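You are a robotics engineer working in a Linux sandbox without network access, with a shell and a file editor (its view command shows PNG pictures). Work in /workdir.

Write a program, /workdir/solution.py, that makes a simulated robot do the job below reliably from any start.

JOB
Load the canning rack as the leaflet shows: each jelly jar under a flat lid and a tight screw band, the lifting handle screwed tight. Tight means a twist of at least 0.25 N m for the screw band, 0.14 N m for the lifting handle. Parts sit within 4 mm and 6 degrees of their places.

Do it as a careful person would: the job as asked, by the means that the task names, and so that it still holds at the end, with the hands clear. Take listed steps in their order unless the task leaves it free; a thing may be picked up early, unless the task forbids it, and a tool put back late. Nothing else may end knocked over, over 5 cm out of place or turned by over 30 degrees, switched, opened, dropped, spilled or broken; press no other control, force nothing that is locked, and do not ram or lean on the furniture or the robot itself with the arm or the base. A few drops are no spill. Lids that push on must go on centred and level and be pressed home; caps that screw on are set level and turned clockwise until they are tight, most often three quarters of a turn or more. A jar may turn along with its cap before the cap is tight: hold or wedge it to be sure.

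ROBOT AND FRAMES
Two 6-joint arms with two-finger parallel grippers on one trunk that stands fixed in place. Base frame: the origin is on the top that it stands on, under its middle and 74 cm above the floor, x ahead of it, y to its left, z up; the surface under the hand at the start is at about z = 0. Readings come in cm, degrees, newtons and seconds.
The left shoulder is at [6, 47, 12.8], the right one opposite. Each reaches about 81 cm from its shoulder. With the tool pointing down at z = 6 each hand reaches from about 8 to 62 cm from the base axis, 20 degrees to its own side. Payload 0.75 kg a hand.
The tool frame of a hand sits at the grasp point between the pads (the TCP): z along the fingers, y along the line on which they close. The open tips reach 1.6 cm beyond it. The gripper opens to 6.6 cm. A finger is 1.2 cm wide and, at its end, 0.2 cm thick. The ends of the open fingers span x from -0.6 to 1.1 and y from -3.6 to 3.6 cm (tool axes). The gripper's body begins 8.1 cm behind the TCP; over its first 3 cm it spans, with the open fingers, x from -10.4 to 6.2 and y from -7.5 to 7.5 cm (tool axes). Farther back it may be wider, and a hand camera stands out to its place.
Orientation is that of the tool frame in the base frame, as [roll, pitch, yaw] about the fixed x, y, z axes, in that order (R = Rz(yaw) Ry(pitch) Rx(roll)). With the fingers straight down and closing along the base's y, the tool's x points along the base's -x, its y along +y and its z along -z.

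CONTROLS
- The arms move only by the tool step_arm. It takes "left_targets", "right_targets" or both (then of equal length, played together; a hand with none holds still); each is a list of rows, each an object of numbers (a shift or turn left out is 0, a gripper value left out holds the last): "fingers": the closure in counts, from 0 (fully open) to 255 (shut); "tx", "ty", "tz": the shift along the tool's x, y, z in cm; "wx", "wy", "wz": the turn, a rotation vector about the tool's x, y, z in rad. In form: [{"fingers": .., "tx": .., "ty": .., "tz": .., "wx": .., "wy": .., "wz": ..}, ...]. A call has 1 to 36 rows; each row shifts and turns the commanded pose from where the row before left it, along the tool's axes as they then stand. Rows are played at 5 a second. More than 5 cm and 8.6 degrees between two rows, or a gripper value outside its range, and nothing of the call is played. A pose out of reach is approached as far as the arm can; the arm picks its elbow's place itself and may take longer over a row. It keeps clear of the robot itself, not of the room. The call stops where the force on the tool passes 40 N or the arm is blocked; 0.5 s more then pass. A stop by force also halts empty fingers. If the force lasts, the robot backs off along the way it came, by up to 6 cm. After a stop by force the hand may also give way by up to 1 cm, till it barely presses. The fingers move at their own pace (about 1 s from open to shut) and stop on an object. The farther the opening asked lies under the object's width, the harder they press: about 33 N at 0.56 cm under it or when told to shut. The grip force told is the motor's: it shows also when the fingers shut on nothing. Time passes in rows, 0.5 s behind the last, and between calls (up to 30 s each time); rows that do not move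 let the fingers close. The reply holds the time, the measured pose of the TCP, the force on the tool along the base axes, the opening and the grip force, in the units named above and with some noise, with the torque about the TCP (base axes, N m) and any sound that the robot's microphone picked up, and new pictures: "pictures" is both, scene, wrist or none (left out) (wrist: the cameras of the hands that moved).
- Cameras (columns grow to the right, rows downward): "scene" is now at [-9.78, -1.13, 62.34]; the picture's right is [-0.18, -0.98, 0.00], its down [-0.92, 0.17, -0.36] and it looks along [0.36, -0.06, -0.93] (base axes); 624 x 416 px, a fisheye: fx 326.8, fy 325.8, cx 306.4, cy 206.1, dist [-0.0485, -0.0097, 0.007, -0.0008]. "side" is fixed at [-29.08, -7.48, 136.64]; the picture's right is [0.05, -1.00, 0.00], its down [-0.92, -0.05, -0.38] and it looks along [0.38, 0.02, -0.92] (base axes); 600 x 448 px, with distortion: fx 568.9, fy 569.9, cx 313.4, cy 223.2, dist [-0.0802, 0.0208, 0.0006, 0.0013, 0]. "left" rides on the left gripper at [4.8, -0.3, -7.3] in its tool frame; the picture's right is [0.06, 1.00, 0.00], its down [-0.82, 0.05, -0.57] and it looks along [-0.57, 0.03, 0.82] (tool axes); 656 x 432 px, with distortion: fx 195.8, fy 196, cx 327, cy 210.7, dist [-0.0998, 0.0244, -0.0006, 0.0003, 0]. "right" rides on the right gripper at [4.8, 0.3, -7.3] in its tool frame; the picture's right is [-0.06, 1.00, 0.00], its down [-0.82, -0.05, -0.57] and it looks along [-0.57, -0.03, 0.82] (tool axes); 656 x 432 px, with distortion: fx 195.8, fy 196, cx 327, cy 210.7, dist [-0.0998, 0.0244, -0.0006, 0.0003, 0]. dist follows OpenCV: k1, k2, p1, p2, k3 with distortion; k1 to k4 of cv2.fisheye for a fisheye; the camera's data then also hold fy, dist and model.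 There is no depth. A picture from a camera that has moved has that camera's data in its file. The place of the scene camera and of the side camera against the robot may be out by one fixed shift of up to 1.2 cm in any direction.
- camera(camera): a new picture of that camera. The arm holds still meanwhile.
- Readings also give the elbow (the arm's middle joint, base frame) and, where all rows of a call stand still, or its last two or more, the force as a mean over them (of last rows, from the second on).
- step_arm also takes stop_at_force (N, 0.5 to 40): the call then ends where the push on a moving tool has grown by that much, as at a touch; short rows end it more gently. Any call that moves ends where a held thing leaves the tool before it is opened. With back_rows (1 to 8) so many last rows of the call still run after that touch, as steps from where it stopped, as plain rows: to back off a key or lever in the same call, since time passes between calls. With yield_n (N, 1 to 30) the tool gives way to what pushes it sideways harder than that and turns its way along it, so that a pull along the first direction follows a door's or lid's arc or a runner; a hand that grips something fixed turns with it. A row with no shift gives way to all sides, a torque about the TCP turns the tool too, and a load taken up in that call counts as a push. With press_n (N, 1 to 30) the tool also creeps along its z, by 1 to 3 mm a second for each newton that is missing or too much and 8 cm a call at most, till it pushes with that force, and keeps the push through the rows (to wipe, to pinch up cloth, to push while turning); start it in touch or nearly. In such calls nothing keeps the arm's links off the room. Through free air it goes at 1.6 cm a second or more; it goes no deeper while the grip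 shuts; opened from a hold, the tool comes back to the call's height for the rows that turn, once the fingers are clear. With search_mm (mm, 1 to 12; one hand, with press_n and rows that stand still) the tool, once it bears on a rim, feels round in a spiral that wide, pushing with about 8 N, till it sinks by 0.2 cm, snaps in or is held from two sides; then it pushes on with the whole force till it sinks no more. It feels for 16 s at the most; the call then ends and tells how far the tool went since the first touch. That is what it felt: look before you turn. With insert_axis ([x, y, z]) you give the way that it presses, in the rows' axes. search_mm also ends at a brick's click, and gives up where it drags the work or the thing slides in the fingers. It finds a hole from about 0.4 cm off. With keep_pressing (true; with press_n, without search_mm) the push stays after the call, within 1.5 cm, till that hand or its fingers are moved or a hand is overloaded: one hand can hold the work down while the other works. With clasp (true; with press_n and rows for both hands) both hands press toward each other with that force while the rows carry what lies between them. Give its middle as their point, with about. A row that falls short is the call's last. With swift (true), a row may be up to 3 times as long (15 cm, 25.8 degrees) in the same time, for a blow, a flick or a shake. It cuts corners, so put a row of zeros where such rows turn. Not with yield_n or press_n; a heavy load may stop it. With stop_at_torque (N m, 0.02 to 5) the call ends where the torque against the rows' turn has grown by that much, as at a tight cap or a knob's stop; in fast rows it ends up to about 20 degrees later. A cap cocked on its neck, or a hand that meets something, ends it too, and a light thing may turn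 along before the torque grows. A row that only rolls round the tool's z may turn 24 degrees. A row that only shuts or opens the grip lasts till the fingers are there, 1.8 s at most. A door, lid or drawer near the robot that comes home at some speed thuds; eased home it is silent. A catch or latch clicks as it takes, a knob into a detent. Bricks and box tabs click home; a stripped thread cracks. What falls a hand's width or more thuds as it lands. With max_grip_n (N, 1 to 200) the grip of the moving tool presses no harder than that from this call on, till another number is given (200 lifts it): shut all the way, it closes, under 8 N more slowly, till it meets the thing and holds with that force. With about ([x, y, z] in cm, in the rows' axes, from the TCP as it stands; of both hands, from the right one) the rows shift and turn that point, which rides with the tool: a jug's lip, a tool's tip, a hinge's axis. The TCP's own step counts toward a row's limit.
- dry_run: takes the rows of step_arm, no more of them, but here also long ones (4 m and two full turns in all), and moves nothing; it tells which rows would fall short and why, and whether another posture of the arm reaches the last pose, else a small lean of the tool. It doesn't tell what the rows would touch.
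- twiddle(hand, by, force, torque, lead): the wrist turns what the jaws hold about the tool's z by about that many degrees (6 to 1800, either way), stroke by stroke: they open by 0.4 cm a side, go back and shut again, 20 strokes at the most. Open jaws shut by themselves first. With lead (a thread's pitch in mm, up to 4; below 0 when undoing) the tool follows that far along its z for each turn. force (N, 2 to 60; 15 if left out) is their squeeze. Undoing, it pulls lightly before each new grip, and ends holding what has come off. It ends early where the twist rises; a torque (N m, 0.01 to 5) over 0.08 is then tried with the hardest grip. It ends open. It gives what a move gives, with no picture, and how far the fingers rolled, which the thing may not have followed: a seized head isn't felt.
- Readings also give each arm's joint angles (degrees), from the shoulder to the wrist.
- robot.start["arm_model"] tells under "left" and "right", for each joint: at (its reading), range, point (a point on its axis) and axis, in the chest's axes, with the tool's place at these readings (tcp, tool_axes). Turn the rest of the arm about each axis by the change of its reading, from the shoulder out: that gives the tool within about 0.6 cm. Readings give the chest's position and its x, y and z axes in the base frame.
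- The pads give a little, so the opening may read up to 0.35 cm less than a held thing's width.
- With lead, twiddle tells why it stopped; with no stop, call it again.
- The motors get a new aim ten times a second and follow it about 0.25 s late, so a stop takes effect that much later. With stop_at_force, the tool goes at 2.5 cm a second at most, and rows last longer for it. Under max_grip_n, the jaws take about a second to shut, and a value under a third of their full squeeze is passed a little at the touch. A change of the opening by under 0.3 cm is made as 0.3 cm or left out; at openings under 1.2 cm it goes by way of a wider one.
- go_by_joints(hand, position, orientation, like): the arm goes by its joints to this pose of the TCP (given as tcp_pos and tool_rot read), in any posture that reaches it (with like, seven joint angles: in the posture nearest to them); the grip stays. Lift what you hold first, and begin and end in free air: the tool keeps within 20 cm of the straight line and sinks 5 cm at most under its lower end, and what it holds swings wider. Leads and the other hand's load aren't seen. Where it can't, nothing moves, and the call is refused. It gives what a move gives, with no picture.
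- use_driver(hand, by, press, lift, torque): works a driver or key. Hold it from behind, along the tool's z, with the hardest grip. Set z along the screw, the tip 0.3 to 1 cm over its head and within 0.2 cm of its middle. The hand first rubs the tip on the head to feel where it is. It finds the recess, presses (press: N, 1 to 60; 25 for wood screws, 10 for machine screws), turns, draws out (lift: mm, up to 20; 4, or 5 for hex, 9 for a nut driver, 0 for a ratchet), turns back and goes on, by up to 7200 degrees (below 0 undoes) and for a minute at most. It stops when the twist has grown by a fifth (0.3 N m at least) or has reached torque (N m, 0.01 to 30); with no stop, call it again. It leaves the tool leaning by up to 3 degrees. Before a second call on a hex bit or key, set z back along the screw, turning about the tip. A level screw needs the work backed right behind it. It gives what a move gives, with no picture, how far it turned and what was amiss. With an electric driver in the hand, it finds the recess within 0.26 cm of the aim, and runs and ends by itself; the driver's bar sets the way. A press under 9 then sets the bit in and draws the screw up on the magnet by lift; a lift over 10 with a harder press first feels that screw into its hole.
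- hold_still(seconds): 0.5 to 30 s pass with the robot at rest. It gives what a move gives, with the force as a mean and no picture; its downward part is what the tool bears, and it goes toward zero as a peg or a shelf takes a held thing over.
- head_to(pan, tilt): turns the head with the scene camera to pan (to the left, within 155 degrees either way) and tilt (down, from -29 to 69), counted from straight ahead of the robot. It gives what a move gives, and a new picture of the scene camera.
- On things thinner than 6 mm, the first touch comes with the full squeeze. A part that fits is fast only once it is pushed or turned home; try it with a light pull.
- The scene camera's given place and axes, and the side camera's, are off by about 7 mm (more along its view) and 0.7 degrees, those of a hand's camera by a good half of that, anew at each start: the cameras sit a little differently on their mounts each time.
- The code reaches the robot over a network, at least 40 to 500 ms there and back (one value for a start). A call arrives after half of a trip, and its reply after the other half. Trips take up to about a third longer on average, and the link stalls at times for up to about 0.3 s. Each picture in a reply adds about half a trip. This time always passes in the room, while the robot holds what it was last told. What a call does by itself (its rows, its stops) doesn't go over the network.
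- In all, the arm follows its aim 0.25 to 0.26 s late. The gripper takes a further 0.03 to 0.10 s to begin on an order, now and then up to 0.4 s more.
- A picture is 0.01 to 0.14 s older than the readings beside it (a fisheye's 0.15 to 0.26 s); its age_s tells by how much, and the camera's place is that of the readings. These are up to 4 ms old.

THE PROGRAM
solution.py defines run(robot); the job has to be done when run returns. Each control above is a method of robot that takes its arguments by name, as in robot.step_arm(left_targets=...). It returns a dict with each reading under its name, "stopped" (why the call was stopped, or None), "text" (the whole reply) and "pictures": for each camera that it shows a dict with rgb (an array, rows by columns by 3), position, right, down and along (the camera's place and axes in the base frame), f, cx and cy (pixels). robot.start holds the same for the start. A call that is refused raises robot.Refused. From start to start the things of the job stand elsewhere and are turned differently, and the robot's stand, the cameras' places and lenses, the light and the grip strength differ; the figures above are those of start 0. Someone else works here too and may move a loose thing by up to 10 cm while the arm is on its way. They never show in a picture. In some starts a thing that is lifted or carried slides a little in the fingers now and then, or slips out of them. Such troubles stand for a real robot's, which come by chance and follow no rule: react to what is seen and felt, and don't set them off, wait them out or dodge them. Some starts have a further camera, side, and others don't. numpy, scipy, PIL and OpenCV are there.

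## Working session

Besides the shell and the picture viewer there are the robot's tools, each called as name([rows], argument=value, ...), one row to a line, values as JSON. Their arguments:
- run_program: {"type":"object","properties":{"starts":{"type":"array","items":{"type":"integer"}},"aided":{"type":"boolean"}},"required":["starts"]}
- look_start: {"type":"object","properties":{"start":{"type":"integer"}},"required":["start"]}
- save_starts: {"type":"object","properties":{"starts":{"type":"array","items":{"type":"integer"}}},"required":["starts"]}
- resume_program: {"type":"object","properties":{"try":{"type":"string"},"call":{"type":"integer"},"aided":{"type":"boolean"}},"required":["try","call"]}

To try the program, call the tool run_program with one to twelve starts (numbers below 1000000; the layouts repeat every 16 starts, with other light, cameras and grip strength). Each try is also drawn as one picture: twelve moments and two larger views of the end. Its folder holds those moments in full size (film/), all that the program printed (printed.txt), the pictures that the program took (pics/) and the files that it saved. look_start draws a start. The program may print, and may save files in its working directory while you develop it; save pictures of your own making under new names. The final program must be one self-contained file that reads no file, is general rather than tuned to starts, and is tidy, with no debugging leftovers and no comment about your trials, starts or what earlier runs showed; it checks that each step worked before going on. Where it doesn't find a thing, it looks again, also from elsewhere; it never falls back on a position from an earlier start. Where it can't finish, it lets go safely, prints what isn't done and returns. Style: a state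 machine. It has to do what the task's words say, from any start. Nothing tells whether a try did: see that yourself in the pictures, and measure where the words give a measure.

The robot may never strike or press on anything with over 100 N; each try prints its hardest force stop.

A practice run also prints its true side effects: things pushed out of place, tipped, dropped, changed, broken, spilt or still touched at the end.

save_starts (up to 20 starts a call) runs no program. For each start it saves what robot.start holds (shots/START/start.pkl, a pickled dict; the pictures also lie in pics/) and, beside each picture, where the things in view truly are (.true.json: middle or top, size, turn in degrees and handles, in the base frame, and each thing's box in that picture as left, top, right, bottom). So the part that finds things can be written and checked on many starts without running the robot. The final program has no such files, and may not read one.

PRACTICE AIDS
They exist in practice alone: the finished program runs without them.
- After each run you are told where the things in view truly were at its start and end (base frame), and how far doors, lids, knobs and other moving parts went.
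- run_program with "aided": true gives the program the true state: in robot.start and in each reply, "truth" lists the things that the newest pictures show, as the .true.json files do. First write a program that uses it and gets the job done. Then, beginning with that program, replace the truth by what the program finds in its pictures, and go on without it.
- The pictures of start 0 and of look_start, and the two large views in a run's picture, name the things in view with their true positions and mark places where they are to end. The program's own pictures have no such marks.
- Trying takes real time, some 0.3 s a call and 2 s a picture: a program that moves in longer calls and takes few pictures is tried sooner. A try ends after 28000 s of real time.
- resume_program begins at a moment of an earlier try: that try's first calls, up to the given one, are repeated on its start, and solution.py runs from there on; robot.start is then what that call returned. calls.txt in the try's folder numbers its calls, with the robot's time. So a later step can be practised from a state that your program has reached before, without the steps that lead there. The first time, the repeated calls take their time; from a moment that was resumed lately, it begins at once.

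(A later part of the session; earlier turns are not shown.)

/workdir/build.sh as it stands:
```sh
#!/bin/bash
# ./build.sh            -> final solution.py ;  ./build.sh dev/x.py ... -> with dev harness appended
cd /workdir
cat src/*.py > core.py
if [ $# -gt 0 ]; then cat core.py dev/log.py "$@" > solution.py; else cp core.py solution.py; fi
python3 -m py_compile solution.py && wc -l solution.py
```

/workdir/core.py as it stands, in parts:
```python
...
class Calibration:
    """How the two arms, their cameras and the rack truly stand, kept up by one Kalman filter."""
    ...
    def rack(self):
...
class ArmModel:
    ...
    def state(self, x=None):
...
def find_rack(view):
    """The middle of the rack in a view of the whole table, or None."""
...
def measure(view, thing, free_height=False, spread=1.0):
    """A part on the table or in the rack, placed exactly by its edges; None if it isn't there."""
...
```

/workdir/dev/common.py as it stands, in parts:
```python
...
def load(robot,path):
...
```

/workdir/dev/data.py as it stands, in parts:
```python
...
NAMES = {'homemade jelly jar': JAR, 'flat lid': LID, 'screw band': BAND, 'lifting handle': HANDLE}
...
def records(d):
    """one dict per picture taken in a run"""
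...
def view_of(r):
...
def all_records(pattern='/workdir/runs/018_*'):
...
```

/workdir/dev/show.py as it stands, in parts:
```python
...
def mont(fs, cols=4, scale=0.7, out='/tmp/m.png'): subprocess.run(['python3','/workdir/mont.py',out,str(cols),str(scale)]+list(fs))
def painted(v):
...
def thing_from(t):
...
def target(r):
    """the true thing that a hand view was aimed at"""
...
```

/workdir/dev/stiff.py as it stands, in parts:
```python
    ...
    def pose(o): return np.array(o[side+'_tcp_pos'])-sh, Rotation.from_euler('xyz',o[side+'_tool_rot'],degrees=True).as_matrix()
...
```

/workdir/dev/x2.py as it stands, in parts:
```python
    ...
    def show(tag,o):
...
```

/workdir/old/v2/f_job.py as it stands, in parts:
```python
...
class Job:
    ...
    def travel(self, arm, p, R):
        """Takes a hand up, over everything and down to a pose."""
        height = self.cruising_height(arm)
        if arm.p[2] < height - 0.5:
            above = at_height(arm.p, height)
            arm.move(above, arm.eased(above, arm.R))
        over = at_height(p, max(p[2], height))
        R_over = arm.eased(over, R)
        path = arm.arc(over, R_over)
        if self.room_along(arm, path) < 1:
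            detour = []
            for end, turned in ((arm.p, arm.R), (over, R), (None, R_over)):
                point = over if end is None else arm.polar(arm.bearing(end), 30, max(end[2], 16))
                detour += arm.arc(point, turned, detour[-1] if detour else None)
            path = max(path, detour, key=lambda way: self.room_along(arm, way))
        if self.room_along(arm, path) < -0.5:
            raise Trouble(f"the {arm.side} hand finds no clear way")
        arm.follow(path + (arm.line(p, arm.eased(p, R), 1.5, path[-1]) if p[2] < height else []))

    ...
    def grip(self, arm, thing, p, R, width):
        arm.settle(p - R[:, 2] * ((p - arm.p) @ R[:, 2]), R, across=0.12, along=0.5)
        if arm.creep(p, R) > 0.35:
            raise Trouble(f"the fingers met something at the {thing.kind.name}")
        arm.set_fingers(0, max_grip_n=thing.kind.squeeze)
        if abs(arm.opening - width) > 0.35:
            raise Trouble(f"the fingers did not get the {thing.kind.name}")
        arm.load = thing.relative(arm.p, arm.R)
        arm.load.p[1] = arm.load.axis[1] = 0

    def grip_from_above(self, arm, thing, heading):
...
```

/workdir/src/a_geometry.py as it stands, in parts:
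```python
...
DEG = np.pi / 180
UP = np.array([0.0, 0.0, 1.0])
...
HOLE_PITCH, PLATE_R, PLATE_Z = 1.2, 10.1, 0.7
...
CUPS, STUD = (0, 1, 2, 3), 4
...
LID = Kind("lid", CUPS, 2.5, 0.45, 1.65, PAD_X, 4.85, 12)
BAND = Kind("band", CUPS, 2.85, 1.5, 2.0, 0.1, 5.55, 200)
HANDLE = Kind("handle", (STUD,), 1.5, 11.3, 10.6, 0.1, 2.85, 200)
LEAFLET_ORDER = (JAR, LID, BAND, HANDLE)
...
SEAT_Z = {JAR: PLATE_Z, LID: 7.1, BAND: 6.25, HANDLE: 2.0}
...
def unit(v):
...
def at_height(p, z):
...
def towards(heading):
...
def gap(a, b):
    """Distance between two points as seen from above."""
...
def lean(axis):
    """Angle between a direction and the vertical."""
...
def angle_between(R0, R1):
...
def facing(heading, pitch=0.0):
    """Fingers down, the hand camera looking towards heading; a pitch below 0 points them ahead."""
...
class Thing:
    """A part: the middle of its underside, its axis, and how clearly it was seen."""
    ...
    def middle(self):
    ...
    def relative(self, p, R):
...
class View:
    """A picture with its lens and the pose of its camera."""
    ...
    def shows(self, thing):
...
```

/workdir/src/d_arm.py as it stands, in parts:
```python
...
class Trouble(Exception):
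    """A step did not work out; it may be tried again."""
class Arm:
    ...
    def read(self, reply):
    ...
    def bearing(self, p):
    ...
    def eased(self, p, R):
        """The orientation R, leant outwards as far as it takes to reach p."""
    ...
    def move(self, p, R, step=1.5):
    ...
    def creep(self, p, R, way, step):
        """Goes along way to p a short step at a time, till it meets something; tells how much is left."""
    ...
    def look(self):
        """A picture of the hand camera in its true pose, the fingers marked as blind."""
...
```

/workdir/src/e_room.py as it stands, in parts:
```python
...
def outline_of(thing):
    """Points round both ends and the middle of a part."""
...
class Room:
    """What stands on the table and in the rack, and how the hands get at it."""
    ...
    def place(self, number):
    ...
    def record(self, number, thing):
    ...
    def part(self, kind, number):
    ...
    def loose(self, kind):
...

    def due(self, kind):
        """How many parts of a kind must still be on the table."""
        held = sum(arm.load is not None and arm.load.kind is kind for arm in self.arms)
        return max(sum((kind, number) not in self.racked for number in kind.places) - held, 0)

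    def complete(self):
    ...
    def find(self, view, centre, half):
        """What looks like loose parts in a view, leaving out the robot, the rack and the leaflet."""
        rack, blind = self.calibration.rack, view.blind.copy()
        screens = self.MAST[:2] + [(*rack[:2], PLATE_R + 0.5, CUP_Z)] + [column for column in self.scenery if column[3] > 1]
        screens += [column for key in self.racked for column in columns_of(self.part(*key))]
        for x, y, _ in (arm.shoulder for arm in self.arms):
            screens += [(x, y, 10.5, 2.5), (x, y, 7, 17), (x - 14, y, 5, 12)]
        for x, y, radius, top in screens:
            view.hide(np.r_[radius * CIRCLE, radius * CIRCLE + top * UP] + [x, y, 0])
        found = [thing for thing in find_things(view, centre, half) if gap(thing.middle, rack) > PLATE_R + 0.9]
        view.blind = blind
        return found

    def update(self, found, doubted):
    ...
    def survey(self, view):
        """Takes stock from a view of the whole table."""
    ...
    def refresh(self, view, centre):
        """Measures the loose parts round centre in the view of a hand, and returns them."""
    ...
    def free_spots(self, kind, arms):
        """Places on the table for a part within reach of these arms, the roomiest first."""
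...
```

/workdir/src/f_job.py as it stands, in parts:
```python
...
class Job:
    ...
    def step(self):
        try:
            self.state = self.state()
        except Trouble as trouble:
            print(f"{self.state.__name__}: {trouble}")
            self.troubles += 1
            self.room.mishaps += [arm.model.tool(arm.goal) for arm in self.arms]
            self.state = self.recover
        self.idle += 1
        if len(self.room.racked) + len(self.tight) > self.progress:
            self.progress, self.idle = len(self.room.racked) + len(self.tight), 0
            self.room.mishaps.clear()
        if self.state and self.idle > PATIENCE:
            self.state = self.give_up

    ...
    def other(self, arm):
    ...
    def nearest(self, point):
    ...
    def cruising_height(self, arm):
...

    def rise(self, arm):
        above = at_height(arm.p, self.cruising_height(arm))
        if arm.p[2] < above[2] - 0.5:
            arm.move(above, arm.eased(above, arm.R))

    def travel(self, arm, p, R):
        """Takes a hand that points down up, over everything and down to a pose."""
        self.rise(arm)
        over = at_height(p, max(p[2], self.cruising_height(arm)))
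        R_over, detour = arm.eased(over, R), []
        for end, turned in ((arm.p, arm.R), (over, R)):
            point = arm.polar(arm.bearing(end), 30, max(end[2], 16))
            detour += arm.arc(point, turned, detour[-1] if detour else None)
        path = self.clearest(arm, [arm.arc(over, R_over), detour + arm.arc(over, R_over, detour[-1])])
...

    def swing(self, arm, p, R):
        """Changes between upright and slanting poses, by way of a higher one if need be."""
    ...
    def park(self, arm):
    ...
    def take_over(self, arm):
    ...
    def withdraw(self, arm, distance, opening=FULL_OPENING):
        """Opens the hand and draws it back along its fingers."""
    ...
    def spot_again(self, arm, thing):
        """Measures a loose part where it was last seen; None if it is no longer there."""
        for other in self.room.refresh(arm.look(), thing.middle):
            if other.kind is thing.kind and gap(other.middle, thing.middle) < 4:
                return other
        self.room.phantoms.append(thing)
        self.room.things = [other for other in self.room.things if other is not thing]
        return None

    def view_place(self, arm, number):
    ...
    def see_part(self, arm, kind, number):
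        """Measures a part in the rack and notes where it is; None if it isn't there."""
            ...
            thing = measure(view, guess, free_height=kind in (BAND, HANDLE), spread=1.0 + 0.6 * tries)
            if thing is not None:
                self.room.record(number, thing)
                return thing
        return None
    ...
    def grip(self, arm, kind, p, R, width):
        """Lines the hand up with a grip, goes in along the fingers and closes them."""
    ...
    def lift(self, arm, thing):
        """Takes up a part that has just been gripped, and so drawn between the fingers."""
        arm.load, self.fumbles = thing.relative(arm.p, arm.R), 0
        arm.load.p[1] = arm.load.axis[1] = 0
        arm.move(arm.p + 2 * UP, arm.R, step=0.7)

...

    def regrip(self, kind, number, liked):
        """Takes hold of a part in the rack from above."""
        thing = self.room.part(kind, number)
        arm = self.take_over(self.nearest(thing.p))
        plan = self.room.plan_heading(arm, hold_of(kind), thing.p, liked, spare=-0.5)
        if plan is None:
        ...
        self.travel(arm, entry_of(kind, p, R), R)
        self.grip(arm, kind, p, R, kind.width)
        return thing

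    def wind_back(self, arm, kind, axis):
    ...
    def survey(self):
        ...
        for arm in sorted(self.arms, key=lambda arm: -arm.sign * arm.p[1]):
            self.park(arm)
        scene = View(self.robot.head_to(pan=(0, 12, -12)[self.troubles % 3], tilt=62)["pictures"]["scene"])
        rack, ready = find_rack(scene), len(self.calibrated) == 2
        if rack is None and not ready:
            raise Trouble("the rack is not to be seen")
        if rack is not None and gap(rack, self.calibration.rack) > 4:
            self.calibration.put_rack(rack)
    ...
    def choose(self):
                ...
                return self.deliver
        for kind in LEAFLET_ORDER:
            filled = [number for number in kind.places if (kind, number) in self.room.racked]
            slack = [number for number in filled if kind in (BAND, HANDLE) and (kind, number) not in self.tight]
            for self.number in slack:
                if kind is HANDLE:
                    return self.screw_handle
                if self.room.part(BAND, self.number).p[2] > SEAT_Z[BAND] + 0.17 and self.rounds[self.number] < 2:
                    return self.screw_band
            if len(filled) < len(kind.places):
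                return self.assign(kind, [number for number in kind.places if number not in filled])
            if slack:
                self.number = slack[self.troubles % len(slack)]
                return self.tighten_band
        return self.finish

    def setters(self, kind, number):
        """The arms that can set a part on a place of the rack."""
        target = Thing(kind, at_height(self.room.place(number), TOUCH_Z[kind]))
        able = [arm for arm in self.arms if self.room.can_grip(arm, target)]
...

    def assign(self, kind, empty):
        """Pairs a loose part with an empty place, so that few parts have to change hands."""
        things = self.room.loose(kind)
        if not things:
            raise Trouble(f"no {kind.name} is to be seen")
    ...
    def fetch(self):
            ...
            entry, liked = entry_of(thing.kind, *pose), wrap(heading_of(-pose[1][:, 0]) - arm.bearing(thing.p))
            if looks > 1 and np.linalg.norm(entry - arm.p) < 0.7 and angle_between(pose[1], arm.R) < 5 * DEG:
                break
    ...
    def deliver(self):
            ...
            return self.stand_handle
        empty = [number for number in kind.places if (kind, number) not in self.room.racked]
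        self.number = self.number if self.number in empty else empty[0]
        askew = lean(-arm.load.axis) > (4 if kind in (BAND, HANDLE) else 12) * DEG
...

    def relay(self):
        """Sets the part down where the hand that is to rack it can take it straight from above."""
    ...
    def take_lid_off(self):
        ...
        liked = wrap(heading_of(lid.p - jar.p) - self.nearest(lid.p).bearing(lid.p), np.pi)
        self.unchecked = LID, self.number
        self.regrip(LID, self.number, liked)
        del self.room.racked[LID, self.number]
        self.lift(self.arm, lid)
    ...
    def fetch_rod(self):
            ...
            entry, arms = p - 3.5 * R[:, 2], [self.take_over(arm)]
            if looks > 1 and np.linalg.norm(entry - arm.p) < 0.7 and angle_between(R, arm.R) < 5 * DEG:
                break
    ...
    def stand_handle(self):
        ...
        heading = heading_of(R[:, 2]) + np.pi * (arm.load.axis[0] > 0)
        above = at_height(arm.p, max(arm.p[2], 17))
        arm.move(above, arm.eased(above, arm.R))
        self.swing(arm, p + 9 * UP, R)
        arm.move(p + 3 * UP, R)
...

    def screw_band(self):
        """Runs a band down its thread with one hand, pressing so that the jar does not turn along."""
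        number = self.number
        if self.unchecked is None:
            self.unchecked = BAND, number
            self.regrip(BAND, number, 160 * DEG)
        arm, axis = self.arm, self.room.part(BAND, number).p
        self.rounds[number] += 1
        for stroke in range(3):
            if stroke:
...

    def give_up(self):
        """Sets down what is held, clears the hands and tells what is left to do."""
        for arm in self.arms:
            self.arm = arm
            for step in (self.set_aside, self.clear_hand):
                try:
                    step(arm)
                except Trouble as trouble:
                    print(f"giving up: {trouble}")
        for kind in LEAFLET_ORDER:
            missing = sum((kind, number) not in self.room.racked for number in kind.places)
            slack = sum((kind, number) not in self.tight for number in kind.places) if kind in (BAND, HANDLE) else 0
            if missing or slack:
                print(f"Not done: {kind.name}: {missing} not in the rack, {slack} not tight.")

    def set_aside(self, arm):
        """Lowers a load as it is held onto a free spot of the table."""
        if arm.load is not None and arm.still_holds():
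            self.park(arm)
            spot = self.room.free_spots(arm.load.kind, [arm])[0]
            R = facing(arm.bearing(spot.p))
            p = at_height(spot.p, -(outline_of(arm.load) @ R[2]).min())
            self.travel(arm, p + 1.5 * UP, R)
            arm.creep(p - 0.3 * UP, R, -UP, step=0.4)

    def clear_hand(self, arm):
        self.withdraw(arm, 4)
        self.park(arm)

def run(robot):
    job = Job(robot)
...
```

```bash
cd /workdir; python3 - <<'EOF'
p='src/f_job.py'; s=open(p).read()
def rep(a,b):
    global s
    assert s.count(a)==1,(s.count(a),a); s=s.replace(a,b)
rep('''        except Trouble as trouble:
            print(f"{self.state.__name__}: {trouble}")
            self.troubles += 1
''','''        except (Trouble, ValueError, self.robot.Refused) as trouble:
            print(f"{self.state.__name__}: {trouble}")
            self.troubles, self.idle = self.troubles + 1, self.idle + 3
''')
rep('''            self.rise(arm)
            self.swing(arm, p, R)
''','''            self.rise(arm, 16)
            self.swing(arm, p, R)
''')
rep('''    def rise(self, arm):
        above = at_height(arm.p, self.cruising_height(arm))
        if arm.p[2] < above[2] - 0.5:
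''','''    def rise(self, arm, height):
        above = at_height(arm.p, height)
        if arm.p[2] < height - 0.5:
''')
rep('''        self.rise(arm)
        over = at_height(p, max(p[2], self.cruising_height(arm)))
''','''        height = self.cruising_height(arm)
        self.rise(arm, height)
        over = at_height(p, max(p[2], height))
''')
rep('''        for other in self.room.refresh(arm.look(), thing.middle):
            if other.kind is thing.kind and gap(other.middle, thing.middle) < 4:
                return other
        self.room.phantoms.append(thing)
        self.room.things = [other for other in self.room.things if other is not thing]
        return None
''','''        seen = self.room.refresh(arm.look(), thing.middle)
        return next((other for other in seen if other.kind is thing.kind and gap(other.middle, thing.middle) < 4), None)
''')
rep('''            if thing is not None:
                self.room.record(number, thing)
''','''            if thing is not None and (kind is LID or gap(thing.p, guess.p) < 0.7):
                self.room.record(number, thing)
''')
rep('''        arm.load, self.fumbles = thing.relative(arm.p, arm.R), 0
        arm.load.p[1] = arm.load.axis[1] = 0
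''','''        load = thing.relative(arm.p, arm.R)
        arm.load, self.fumbles = Thing(load.kind, load.p * [1, 0, 1], unit(load.axis * [1, 0, 1])), 0
''')
rep('''    def regrip(self, kind, number, liked):
        """Takes hold of a part in the rack from above."""
        thing = self.room.part(kind, number)
        arm = self.take_over(self.nearest(thing.p))
''','''    def regrip(self, thing, liked):
        """Takes hold of a part in the rack from above."""
        arm, kind = self.take_over(self.nearest(thing.p)), thing.kind
        self.unchecked = kind, self.number
''')
rep('''        self.grip(arm, kind, p, R, kind.width)
        return thing
''','''        self.grip(arm, kind, p, R, kind.width)
''')
old=s[s.index("        for kind in LEAFLET_ORDER:\n            filled"):s.index("    def setters")]
rep(old,'''        for kind in LEAFLET_ORDER:
            slack = [number for number in self.slack(kind) if (kind, number) in self.room.racked]
            for number in slack:
                self.thing, self.number = self.room.part(kind, number), number
                if kind is HANDLE or (self.thing.p[2] > SEAT_Z[BAND] + 0.17 and self.rounds[number] < 2):
                    return self.take_hold
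            if self.room.empty(kind):
                return self.assign(kind)
            if slack:
                self.number = slack[self.troubles % len(slack)]
                return self.tighten_band
        return self.finish

    def slack(self, kind):
        """The places where a part of this kind is yet to be screwed tight."""
        return [number for number in kind.places if kind in (BAND, HANDLE) and (kind, number) not in self.tight]

''')
rep('''    def assign(self, kind, empty):
        """Pairs a loose part with an empty place, so that few parts have to change hands."""
        things = self.room.loose(kind)
''','''    def assign(self, kind):
        """Pairs a loose part with an empty place, so that few parts have to change hands."""
        things, empty = self.room.loose(kind), self.room.empty(kind)
''')
rep('''        self.room.things = [other for other in self.room.things if other is not thing]
        return self.choose if self.room.complete() else self.survey
''','''        if thing in self.room.things:
            self.room.things.remove(thing)
            self.room.phantoms.append(thing)
            self.room.mishaps.append((self.arm.p, self.arm.R))
        return self.choose if self.room.complete() else self.survey
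''')
rep("looks > 1 and np.linalg.norm(entry - arm.p) < 0.7 and angle_between(pose[1], arm.R)","looks > 1 and gap(entry, arm.p) < 0.8 and angle_between(pose[1], arm.R)")
rep("looks > 1 and np.linalg.norm(entry - arm.p) < 0.7 and angle_between(R, arm.R)","looks > 1 and gap(entry, arm.p) < 0.8 and angle_between(R, arm.R)")
old=s[s.index("        empty = [number for number in kind.places if (kind, number) not in self.room.racked]\n        self.number"):s.index("    def relay")]
rep(old,'''        if self.number not in self.room.empty(kind):
            self.number = self.room.empty(kind)[0]
        askew = lean(-arm.load.axis) > (4 if kind in (BAND, HANDLE) else 12) * DEG
        early = any(self.room.empty(other) for other in LEAFLET_ORDER[:LEAFLET_ORDER.index(kind)])
        if askew or early or self.fumbles > 1 or arm not in self.setters(kind, self.number):
            return self.relay
        return self.put_in_rack

''')
rep('''        self.unchecked = LID, self.number
        self.regrip(LID, self.number, liked)
''','''        self.regrip(lid, liked)
''')
rep('''        above = at_height(arm.p, max(arm.p[2], 17))
        arm.move(above, arm.eased(above, arm.R))
''','''        self.rise(arm, 17)
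''')
rep('''    def screw_band(self):
        """Runs a band down its thread with one hand, pressing so that the jar does not turn along."""
        number = self.number
        if self.unchecked is None:
            self.unchecked = BAND, number
            self.regrip(BAND, number, 160 * DEG)
        arm, axis = self.arm, self.room.part(BAND, number).p
        self.rounds[number] += 1
''','''    def take_hold(self):
        """Grips a band or the handle in the rack again, with the wrist wound back."""
        self.regrip(self.thing, 160 * DEG)
        return self.screw_band if self.thing.kind is BAND else self.screw_handle

    def screw_band(self):
        """Runs a band down its thread with one hand, pressing so that the jar does not turn along."""
        arm, axis = self.arm, self.room.part(BAND, self.number).p
        self.rounds[self.number] += 1
''')
rep('''        if self.unchecked is None:
            self.unchecked = HANDLE, STUD
            self.regrip(HANDLE, STUD, 160 * DEG)
''','')
rep('''            self.park(arm)
        return self.choose

    def reach_in''','''            self.park(arm)
        if (BAND, number) not in self.tight:
            raise Trouble("the band does not get tight")
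        return self.choose

    def reach_in''')
old=s[s.index("    def give_up"):s.index("def run(robot)")]
rep(old,'''    def give_up(self):
        """Sets down what is held, clears the hands and tells what is left to do."""
        for arm in self.arms:
            for step in (self.set_aside, self.clear_hand):
                try:
                    step(arm)
                except (Trouble, ValueError) as trouble:
                    print(f"give_up: {trouble}")
        for kind in LEAFLET_ORDER:
            if self.room.empty(kind) or self.slack(kind):
                print(f"Not done: {kind.name}s: {len(self.room.empty(kind))} not in place, {len(self.slack(kind))} not tight.")

    def set_aside(self, arm):
        """Lowers a load, as it is held, onto a free spot of the table."""
        for spot in self.room.free_spots(arm.load.kind, [arm])[:1] if arm.load else ():
            self.park(arm)
            R = facing(arm.bearing(spot.p))
            p = at_height(spot.p, -(outline_of(arm.load) @ R[2]).min())
            self.travel(arm, p + 1.5 * UP, R)
            arm.creep(p - 0.3 * UP, R, -UP, step=0.4)

    def clear_hand(self, arm):
        self.withdraw(arm, 4)
        self.park(arm)


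''')
open(p,'w').write(s)
p='src/e_room.py'; s=open(p).read()
rep('''    def due(self, kind):
        """How many parts of a kind must still be on the table."""
        held = sum(arm.load is not None and arm.load.kind is kind for arm in self.arms)
        return max(sum((kind, number) not in self.racked for number in kind.places) - held, 0)
''','''    def empty(self, kind):
        return [number for number in kind.places if (kind, number) not in self.racked]

    def due(self, kind):
        """How many parts of a kind must still be on the table."""
        return max(len(self.empty(kind)) - sum(arm.load is not None and arm.load.kind is kind for arm in self.arms), 0)
''')
open(p,'w').write(s)
EOF
./build.sh
cat > dev/evals.py <<'EOF'
# Room.survey / Room.refresh on recorded pictures
exec(open('/workdir/dev/show.py').read())
from collections import defaultdict
which=sys.argv[1]; pat=sys.argv[2] if len(sys.argv)>2 else '/workdir/runs/018_*'
class FA:
    def __init__(s,y): s.shoulder=np.array([6,y,12.8]); s.p=np.array([34,y,22.]); s.R=facing(0); s.load=None
D=defaultdict(list); t0=time.time(); n=0; SC={}
def items():
    if which=='shots':
        for d in sorted(glob.glob('/workdir/shots/1[01][0-9]')):
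            st=pickle.load(open(d+'/start.pkl','rb')); f=glob.glob(d+'/pics/*scene.true.json')[0]
            yield f,View(st['pictures']['scene']),json.load(open(f))['things'],None
        return
    for r in all_records(pat):
        if r['tag']=='scene' or r['tag'] in('spot_again','scan') and which=='hand':
            if r['run'].endswith('018_start103') and r['n']>726 and which=='hand': continue
            yield r['file'],view_of(r),r['truth'],r
for f,v,T,r in items():
    n+=1; rk=[t for t in T if t['name']=='canning rack']; rack=np.array(rk[0]['centre']) if rk else np.array([*r['x'][38:40],0])
    cal=Calibration(); cal.x[38:41]=[*rack[:2],rk[0]['yaw']*DEG if rk else r['x'][40]]; room=Room(cal,[FA(47),FA(-47)])
    true=[thing_from(t) for t in T if t['name'] in NAMES]
    for t in true:
        if gap(t.middle,rack)<10 and t.upright: room.record(min(t.kind.places,key=lambda k:gap(room.place(k),t.p)),t)
    true=[t for t in true if gap(t.middle,rack)>=10]
    scene=r is None or r['tag']=='scene'
    if scene:
        g=find_rack(v); D['rack'].append((gap(g,rack) if g is not None else 99,1))
        if D['rack'][-1][0]>3: print('RACK',f,g,rack)
        elif g is not None: v.p=v.p+at_height(rack,0)-g
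        room.survey(v); found=room.things; SC[r and r['run']]=room.scenery
        if which=='hand': continue
        sc=np.array(room.scenery); lf=[t for t in T if t['name']=='leaflet']
        if lf:
            lf=lf[0]; a=lf['yaw']*DEG; nn=towards(a+np.pi/2); nn*=np.sign(nn[0]); ft=sc[sc[:,3]==6,:2]-np.array(lf['centre'][:2])
            if len(ft):
                al=ft@towards(a)[:2]; D['leaf'].append((np.abs(ft@nn[:2]+9.65-1.5).max(),np.ptp(al)))
                if D['leaf'][-1][0]>2 or abs(al.min()+21)>3 or abs(al.max()-21)>3: print('LEAF',f[-40:],D['leaf'][-1],al.min(),al.max())
            else: print('no leaflet',f)
    else:
        tg=target(r); centre=tg.middle if tg else r['tool'][0]; room.scenery=SC[r['run']]; room.due=lambda k:9
        found=room.refresh(v,centre)
    used=[]
    for t in true:
        m=[x for x in found if x.kind is t.kind and gap(x.middle,t.middle)<3.5]; used+=m
        key=t.kind.name+('' if scene else ' target' if gap(t.middle,centre)<1 else ' other')
        if m: D[key].append((gap(m[0].middle,t.middle),m[0].score))
        if m and (m[0].axis@t.axis<0.98 or abs(m[0].p[2]-t.p[2])>.45): print('POSE',f[-32:],key,t.p,t.axis,m[0].p,m[0].axis,'%.2f'%m[0].score)
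        if not m and (scene or gap(t.middle,centre)<13 and v.shows(t)): print('MISS',f[-32:],key,t.middle)
    for x in found:
        if x not in used: D['false '+x.kind.name].append((x.score,x.score)); print('FALSE',f[-32:],x.kind.name,x.middle,'%.2f'%x.score)
print(n,'views %.1f s each'%((time.time()-t0)/n))
for k in sorted(D): x=np.array(D[k]); print(k,len(x),'err',np.percentile(x[:,0],[50,90,100]),'score',np.percentile(x[:,1],[0,10,50,100]))
EOF
python3 dev/evals.py scene 2>&1 | cut -c1-200
```

```text
1897 solution.py
MISS /018_start100/pics/004_scene.png band [ 16.   -58.     0.72]
MISS /018_start101/pics/003_scene.png handle [26.6 50.7  1.5]
FALSE /018_start101/pics/003_scene.png handle [-1.51 38.62  1.5 ] 0.45
POSE /018_start103/pics/004_scene.png handle [35.93 24.44  1.5 ] [-0.96  0.28  0.  ] [35.21 22.98  1.5 ] [-0.88  0.47  0.  ] 0.78
POSE /018_start103/pics/792_scene.png handle [32.16 31.13  1.5 ] [-0.28 -0.96  0.  ] [35.77 23.37  1.5 ] [-0.91  0.41  0.  ] 0.70
POSE /018_start103/pics/813_scene.png handle [29.15 21.43  1.5 ] [0.31 0.95 0.  ] [36.27 24.62  1.5 ] [-0.91  0.41  0.  ] 0.75
MISS /018_start103/pics/832_scene.png handle [32.4 47.6 20.7]
FALSE /018_start103/pics/832_scene.png handle [ 26.42 -66.51   1.5 ] 0.32
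POSE /018_start103/pics/846_scene.png handle [51.04 54.29  1.5 ] [-0.86  0.52  0.  ] [48.22 64.04  1.5 ] [-0.34 -0.94  0.  ] 0.59
RACK /workdir/runs/018_start106/pics/004_scene.png [34.8 12.   0. ] [31.9 11.1  1.7]
27 views 0.4 s each
band 51 err [0.6  1.2  2.32] score [0.58 0.82 0.83 0.87]
false handle 2 err [0.39 0.44 0.45] score [0.32 0.34 0.39 0.45]
handle 24 err [0.73 1.46 2.41] score [0.42 0.46 0.76 0.93]
jar 36 err [0.47 2.   2.91] score [0.33 0.58 0.65 0.84]
leaf 11 err [0.91 1.46 1.46] score [43.48 43.48 43.55 44.22]
lid 49 err [0.5  1.4  2.74] score [0.67 0.81 0.87 0.93]
rack 27 err [0.78 2.17 3.04] score [1. 1. 1. 1.]
```

```bash
cd /workdir; wc -l src/*; cat > dev/vs.py <<'EOF'
exec(open('/workdir/dev/show.py').read())
fs=[]
for k,d in enumerate(sys.argv[1:]):
    r=[r for r in records('/workdir/runs/'+d) if r['tag']=='scene'][0]; v=view_of(r)
    class FA:
        def __init__(s,y): s.shoulder=np.array([6,y,12.8]); s.p=np.array([34,y,22.]); s.R=facing(0); s.load=None
    rk=[t for t in r['truth'] if t['name']=='canning rack'][0]
    cal=Calibration(); cal.x[38:41]=[*rk['centre'][:2],rk['yaw']*DEG]; room=Room(cal,[FA(47),FA(-47)])
    v.p=v.p+cal.rack-find_rack(v)
    _f=find_things
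    def find_things(view,c,h):
        global B; B=view.blind.copy(); return _f(view,c,h)
    room.survey(v); find_things=_f
    im=v.rgb[...,::-1].astype(np.uint8).copy(); im=cv2.resize(im,None,fx=1.6,fy=1.6,interpolation=cv2.INTER_CUBIC)
    cs,_=cv2.findContours(cv2.resize((B>0.5).astype(np.uint8),None,fx=1.6,fy=1.6),cv2.RETR_LIST,cv2.CHAIN_APPROX_NONE); cv2.drawContours(im,cs,-1,(0,0,255),1)
    fs.append('/tmp/s%d.png'%k); cv2.imwrite(fs[-1],im)
mont(fs,2,1)
EOF
python3 dev/vs.py 018_start100 018_start101 018_start104 018_start105
```

```text
  255 src/a_geometry.py
  256 src/b_calib.py
  261 src/c_vision.py
  222 src/d_arm.py
  308 src/e_room.py
  595 src/f_job.py
 1897 total
```

View /tmp/m.png

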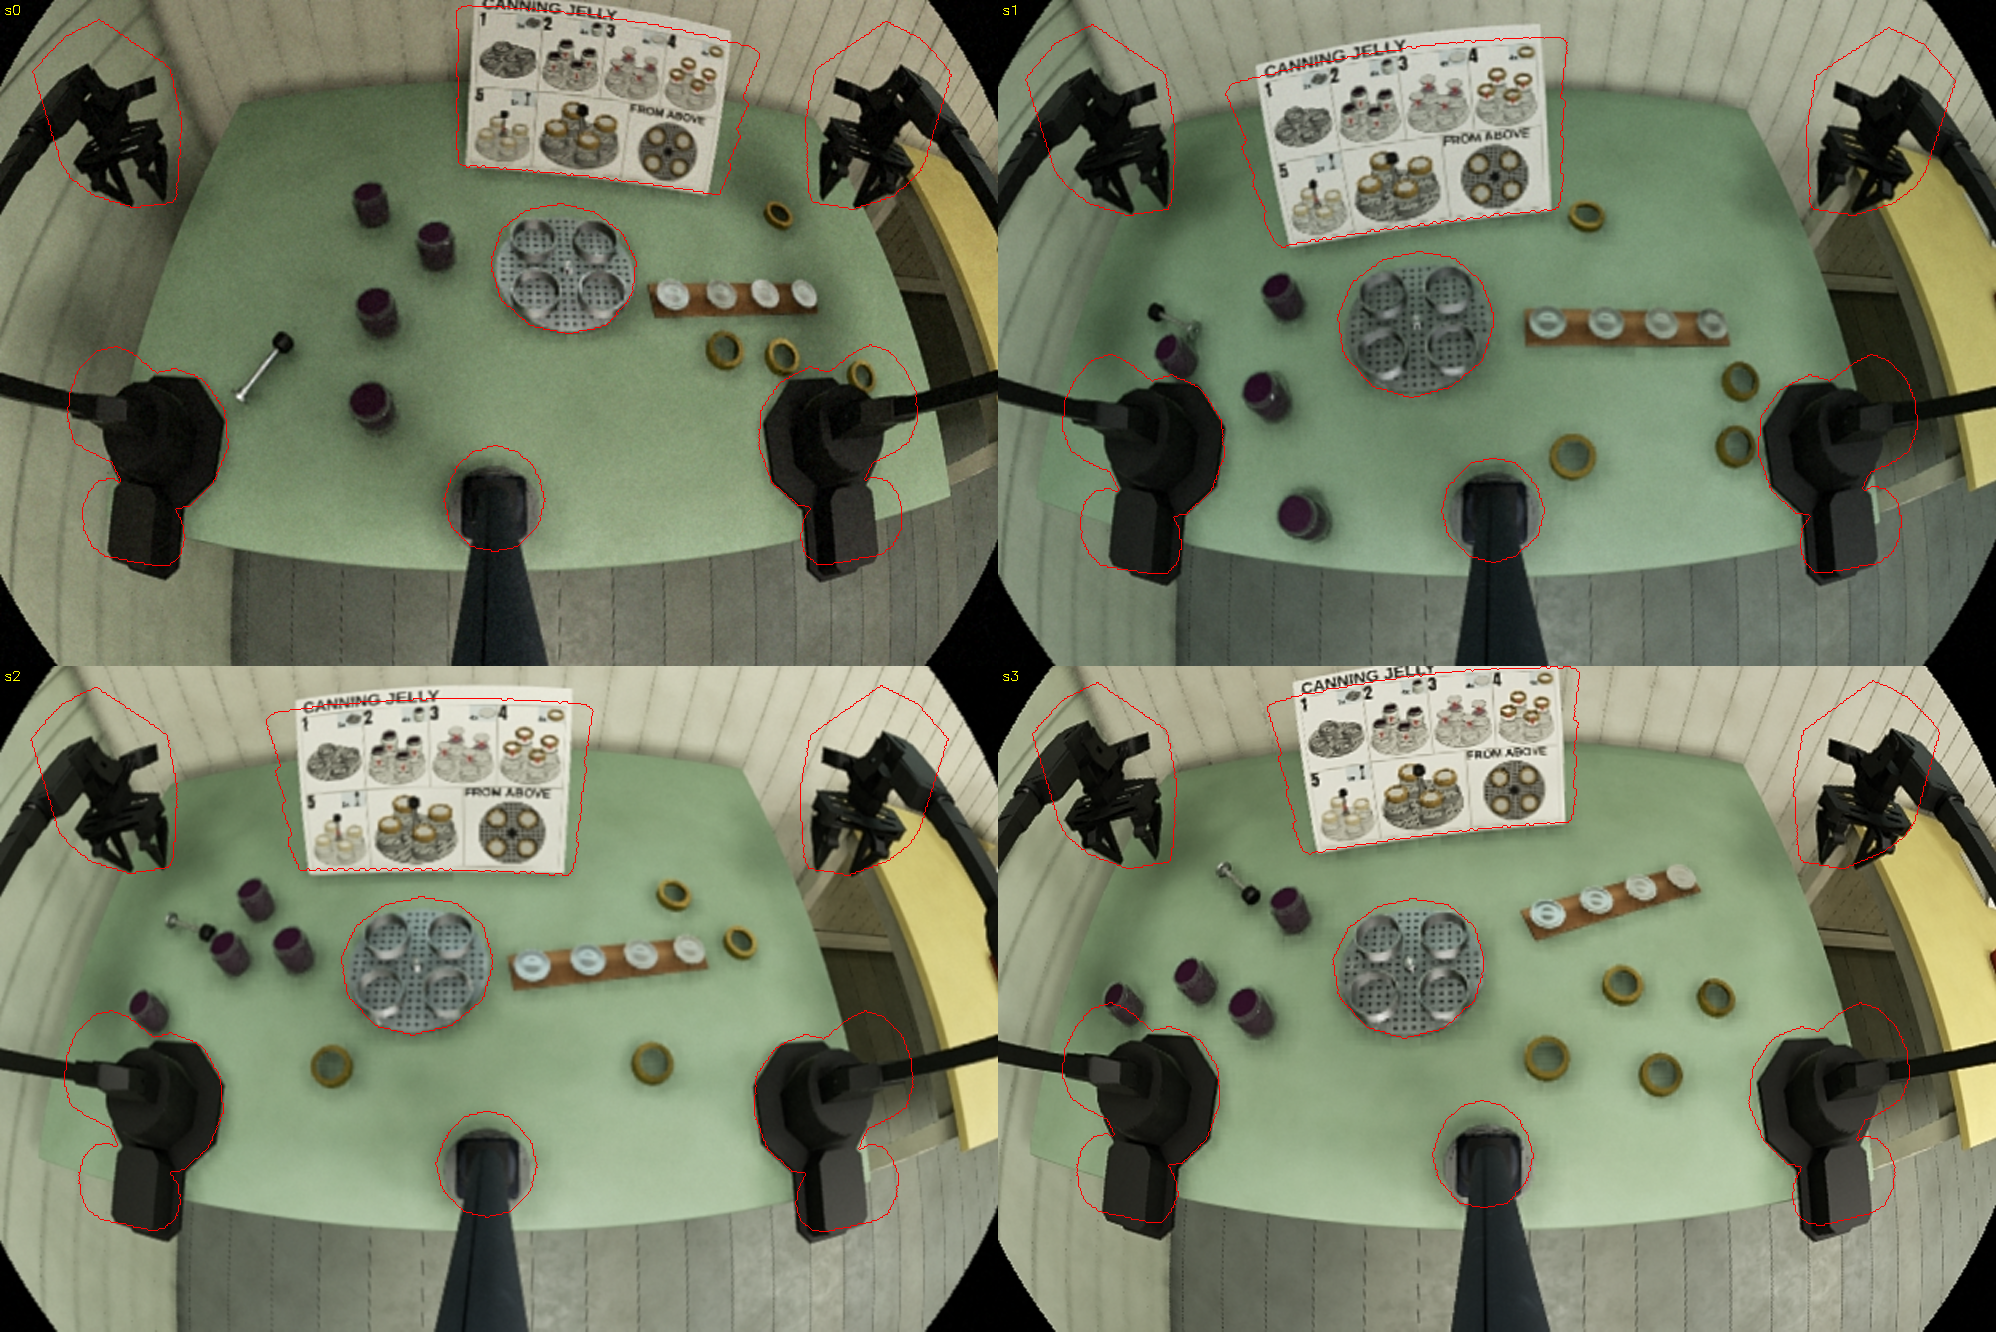

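```bash
cd /workdir; python3 - <<'EOF'
p='src/e_room.py'; s=open(p).read()
def rep(a,b):
    global s
    assert s.count(a)==1,(s.count(a),a); s=s.replace(a,b)
rep("screens += [(x, y, 10.5, 2.5), (x, y, 7, 17), (x - 14, y, 5, 12)]","screens += [(x, y, 10.8, 2), (x, y, 6, 9), (x, y, 3.5, 16), (x - 12, y, 6, 6), (x - 17, y, 6, 6)]")
rep('''        found = [thing for thing in find_things(view, centre, half) if gap(thing.middle, rack) > PLATE_R + 0.9]
        view.blind = blind
        return found
''','''        found, view.blind = find_things(view, centre, half), blind
        return [thing for thing in found if all(gap(thing.middle, screen) > screen[2] + 0.5 for screen in screens)]
''')
open(p,'w').write(s)
EOF
./build.sh; python3 dev/evals.py scene 2>&1 | cut -c1-200 | grep -v "start103"; (python3 dev/evals.py shots > /tmp/shots.txt 2>&1 &) ; timeout 550 python3 dev/evals.py hand 2>&1 | cut -c1-200
```

```text
1896 solution.py
POSE /018_start101/pics/003_scene.png handle [24.76 45.36  1.5 ] [0.33 0.95 0.  ] [22.03 46.79  1.5 ] [0.59 0.81 0.  ] 0.43
RACK /workdir/runs/018_start106/pics/004_scene.png [34.8 12.   0. ] [31.9 11.1  1.7]
27 views 0.4 s each
band 52 err [0.6  1.25 2.32] score [0.58 0.81 0.83 0.87]
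handle 25 err [0.73 1.48 2.41] score [0.42 0.46 0.75 0.93]
jar 36 err [0.47 1.94 2.91] score [0.33 0.54 0.65 0.84]
leaf 11 err [0.91 1.46 1.46] score [43.48 43.48 43.55 44.22]
lid 49 err [0.5  1.4  2.74] score [0.67 0.81 0.87 0.93]
rack 27 err [0.78 2.17 3.04] score [1. 1. 1. 1.]
POSE /018_start100/pics/329_right.png lid other [ 30.2  -41.4    1.49] [0. 0. 1.] [ 30.79 -42.43   0.  ] [0. 0. 1.] 0.79
MISS s/018_start101/pics/114_left.png jar target [-1.4 22.3  3.3]
MISS s/018_start101/pics/117_left.png jar target [-1.4 22.3  3.3]
MISS s/018_start102/pics/259_left.png lid target [12.1   9.9   0.21]
MISS s/018_start102/pics/315_left.png lid target [12.    9.9   0.21]
MISS s/018_start102/pics/380_left.png lid target [12.   10.1   0.21]
FALSE s/018_start103/pics/154_left.png lid [61.97  9.12  0.92] 0.61
POSE /018_start103/pics/247_right.png lid other [ 31.   -43.2    1.49] [0. 0. 1.] [ 31.59 -44.34   0.  ] [0. 0. 1.] 0.73
POSE /018_start104/pics/197_right.png lid target [28.3  -6.1   1.49] [0. 0. 1.] [28.25 -5.95  0.7 ] [0. 0. 1.] 0.98
POSE /018_start104/pics/239_right.png lid target [ 29.4  -14.     1.49] [0. 0. 1.] [ 29.28 -13.9    0.7 ] [0. 0. 1.] 1.00
POSE s/018_start104/pics/264_left.png lid other [ 30.4  -21.9    1.49] [0. 0. 1.] [ 31.66 -23.98   0.  ] [0. 0. 1.] 0.84
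MISS s/018_start104/pics/266_left.png lid target [15.2  -6.9   0.21]
POSE /018_start104/pics/292_right.png lid target [ 30.4  -21.9    1.49] [0. 0. 1.] [ 30.24 -21.88   0.7 ] [0. 0. 1.] 0.99
POSE /018_start104/pics/353_right.png lid target [ 31.4  -29.8    1.49] [0. 0. 1.] [ 31.24 -29.87   0.7 ] [0. 0. 1.] 0.98
MISS s/018_start104/pics/381_left.png lid target [15.2  -7.    0.21]
MISS s/018_start104/pics/821_left.png handle target [ 6.9  24.8   5.68]
POSE /018_start105/pics/202_right.png lid target [35.8  -8.4   1.49] [0. 0. 1.] [35.87 -8.32  0.7 ] [0. 0. 1.] 1.00
POSE /018_start105/pics/240_right.png lid target [ 38.6  -15.9    1.49] [0. 0. 1.] [ 38.75 -15.87   0.7 ] [0. 0. 1.] 0.99
POSE /018_start105/pics/242_right.png lid other [ 44.3  -30.8    1.49] [0. 0. 1.] [ 45.67 -32.     0.  ] [0. 0. 1.] 0.80
POSE /018_start105/pics/298_right.png lid target [ 41.5  -23.4    1.49] [0. 0. 1.] [ 41.61 -23.38   0.7 ] [0. 0. 1.] 1.00
POSE /018_start105/pics/298_right.png lid other [ 44.3  -30.8    1.49] [0. 0. 1.] [ 44.79 -31.25   0.7 ] [0. 0. 1.] 1.00
POSE /018_start105/pics/300_right.png lid target [ 41.5  -23.4    1.49] [0. 0. 1.] [ 41.64 -23.39   0.7 ] [0. 0. 1.] 1.00
POSE /018_start105/pics/357_right.png lid target [ 44.3  -30.8    1.49] [0. 0. 1.] [ 44.45 -30.92   0.7 ] [0. 0. 1.] 0.98
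POSE /018_start105/pics/373_right.png lid target [ 44.3  -31.3    1.49] [0. 0. 1.] [ 44.46 -31.36   0.7 ] [0. 0. 1.] 0.96
POSE /018_start105/pics/375_right.png lid target [ 44.3  -31.3    1.49] [0. 0. 1.] [ 44.51 -31.33   0.7 ] [0. 0. 1.] 0.99
MISS s/018_start105/pics/859_left.png handle target [34.3  38.7   5.68]
RACK /workdir/runs/018_start106/pics/004_scene.png [34.8 12.   0. ] [31.9 11.1  1.7]
POSE /018_start106/pics/253_right.png lid target [ 33.4  -14.4    1.49] [0. 0. 1.] [ 33.59 -14.29   0.7 ] [0. 0. 1.] 1.00
POSE /018_start106/pics/320_right.png lid other [ 38.1  -29.7    1.49] [0. 0. 1.] [ 38.39 -30.03   0.7 ] [0. 0. 1.] 1.00
POSE /018_start107/pics/270_right.png lid target [ 30.8  -21.4    1.49] [0. 0. 1.] [ 30.84 -21.29   0.7 ] [0. 0. 1.] 0.97
POSE /018_start107/pics/362_right.png lid target [ 32.4  -45.4    1.49] [0. 0. 1.] [ 32.5  -45.42   0.7 ] [0. 0. 1.] 0.98
292 views 0.2 s each
band other 90 err [0.09 0.28 0.45] score [0.6  0.81 1.   1.1 ]
band target 79 err [0.08 0.17 0.45] score [1. 1. 1. 1.]
false lid 1 err [0.61 0.61 0.61] score [0.61 0.61 0.61 0.61]
handle other 18 err [0.22 0.31 0.82] score [0.64 0.69 0.79 0.9 ]
handle target 16 err [0.08 0.22 0.27] score [0.78 0.79 0.84 0.87]
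jar other 18 err [0.14 0.21 0.24] score [0.76 0.9  0.98 1.01]
jar target 80 err [0.08 0.15 0.27] score [1. 1. 1. 1.]
lid other 52 err [0.06 0.42 2.43] score [0.73 0.94 0.99 1.03]
lid target 82 err [0.09 0.17 0.28] score [0.82 0.95 0.99 1.  ]
rack 23 err [0.89 2.44 3.04] score [1. 1. 1. 1.]
```

```bash
cd /workdir; cat /tmp/shots.txt | cut -c1-180; cat > dev/vm.py <<'EOF'
exec(open('/workdir/dev/show.py').read())
fs=[]
for k,a in enumerate(sys.argv[1:]):
    d,n=a.split(':'); r=[r for r in records('/workdir/runs/'+d) if os.path.basename(r['file']).startswith(n)][0]; v=view_of(r)
    t=target(r); print(a,t.kind.name,t.p,'coarse',[(x.kind.name,x.middle.round(1),round(x.score,2)) for x in find_things(v,t.middle,8)]); m=measure(v,t); print('   fine',m and (m.p,m.score))
    f='/tmp/s%d.png'%k; cv2.imwrite(f,np.hstack([v.rgb[...,::-1].astype(np.uint8),painted(v)])); fs.append(f)
mont(fs,2,0.75)
EOF
python3 dev/vm.py 018_start101:114 018_start102:259 018_start104:266 018_start104:821 018_start105:859 018_start100:329
```

```text
no leaflet /workdir/shots/100/pics/000_scene.true.json
MISS ots/100/pics/000_scene.true.json jar [44.7 18.9  3.3]
MISS ots/103/pics/000_scene.true.json jar [51.4 23.7  3.3]
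MISS ots/104/pics/000_scene.true.json band [ 33.6  -39.8    0.72]
LEAF rkdir/shots/105/pics/000_scene.true.json (np.float64(1.7563915473919192), np.float64(32.862489086413106)) -22.198480853534516 10.664008232878587
MISS ots/105/pics/000_scene.true.json handle [43.5 41.6  1.5]
FALSE ots/105/pics/000_scene.true.json handle [60.15 -9.    1.5 ] 0.58
RACK /workdir/shots/106/pics/000_scene.true.json [34.4 12.8  0. ] [31.9 11.1  1.7]
no leaflet /workdir/shots/106/pics/000_scene.true.json
MISS ots/106/pics/000_scene.true.json handle [13.9  9.7  1.5]
FALSE ots/106/pics/000_scene.true.json handle [60.72 15.98  1.5 ] 0.60
no leaflet /workdir/shots/107/pics/000_scene.true.json
LEAF rkdir/shots/109/pics/000_scene.true.json (np.float64(0.9416523554690492), np.float64(25.60672716035821)) -4.395989562724767 21.210737597633443
MISS ots/109/pics/000_scene.true.json jar [32.2 37.5  3.3]
LEAF rkdir/shots/110/pics/000_scene.true.json (np.float64(1.7334516554046289), np.float64(23.012707160269954)) -11.735555155376593 11.277152004893363
MISS ots/110/pics/000_scene.true.json lid [ 41.1  -15.1    1.71]
MISS ots/110/pics/000_scene.true.json lid [ 42.   -23.     1.71]
MISS ots/110/pics/000_scene.true.json lid [ 43.   -30.9    1.71]
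no leaflet /workdir/shots/111/pics/000_scene.true.json
no leaflet /workdir/shots/112/pics/000_scene.true.json
MISS ots/112/pics/000_scene.true.json handle [12.   5.2  1.5]
FALSE ots/112/pics/000_scene.true.json handle [50.84 -8.87  1.5 ] 0.84
LEAF rkdir/shots/113/pics/000_scene.true.json (np.float64(1.1652393309903957), np.float64(21.406565788734174)) -12.096725919184511 9.309839869549663
POSE ots/113/pics/000_scene.true.json handle [14.23 31.53  1.5 ] [ 0.45 -0.89  0.  ] [11.38 24.05  1.5 ] [0.9  0.44 0.  ] 0.70
POSE ots/114/pics/000_scene.true.json handle [42.51 11.8   1.5 ] [0.14 0.99 0.  ] [40.2  13.09  1.5 ] [0.37 0.93 0.  ] 0.76
no leaflet /workdir/shots/115/pics/000_scene.true.json
MISS ots/119/pics/000_scene.true.json jar [51.5 23.6  3.3]
POSE ots/119/pics/000_scene.true.json handle [35.93 24.44  1.5 ] [-0.96  0.28  0.  ] [34.96 22.48  1.5 ] [-0.88  0.47  0.  ] 0.78
20 views 0.5 s each
band 79 err [0.71 1.36 2.27] score [0.54 0.79 0.84 0.87]
false handle 3 err [0.6  0.79 0.84] score [0.58 0.59 0.6  0.84]
handle 17 err [0.5  1.26 1.51] score [0.5  0.72 0.78 0.92]
jar 76 err [0.55 1.16 2.79] score [0.37 0.54 0.7  0.85]
leaf 14 err [1.09 1.73 1.76] score [21.41 23.79 43.27 44.35]
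lid 77 err [0.65 1.29 2.59] score [0.66 0.75 0.86 0.93]
rack 20 err [1.08 2.24 3.02] score [1. 1. 1. 1.]
018_start101:114 jar [-1.4 22.3  0. ] coarse []
   fine (array([-1.43, 22.35,  0.  ]), np.float64(0.9693297677265453))
018_start102:259 lid [12.1   9.9  -0.01] coarse [('handle', array([11.6, 12.6,  5.6]), 0.41)]
   fine (array([12.21,  9.84, -0.01]), np.float64(0.8144403412024642))
018_start104:266 lid [15.2  -6.9  -0.01] coarse []
   fine (array([15.24, -6.87, -0.01]), np.float64(0.894516954890486))
018_start104:821 handle [ 6.9  24.8   0.02] coarse [('handle', array([ 9.9, 26. ,  1.5]), 0.41)]
   fine (array([ 6.95, 24.83,  0.02]), np.float64(0.8808162632341067))
018_start105:859 handle [34.3  38.7   0.02] coarse []
   fine (array([34.29, 38.78,  0.02]), np.float64(0.8499919163976476))
018_start100:329 lid [ 29.6  -25.5    1.49] coarse [('lid', array([ 29.6, -25.5,   1.7]), 0.89), ('lid', array([ 29.8, -33. ,   1.7]), 0.83), ('lid', array([ 34.8, -18.2,   0.2]), 0.57), ('handle', array([ 32.6, -21.2,   5.6]), 0.5)]
   fine (array([ 29.57, -25.44,   1.49]), np.float64(0.9911411458762764))
```

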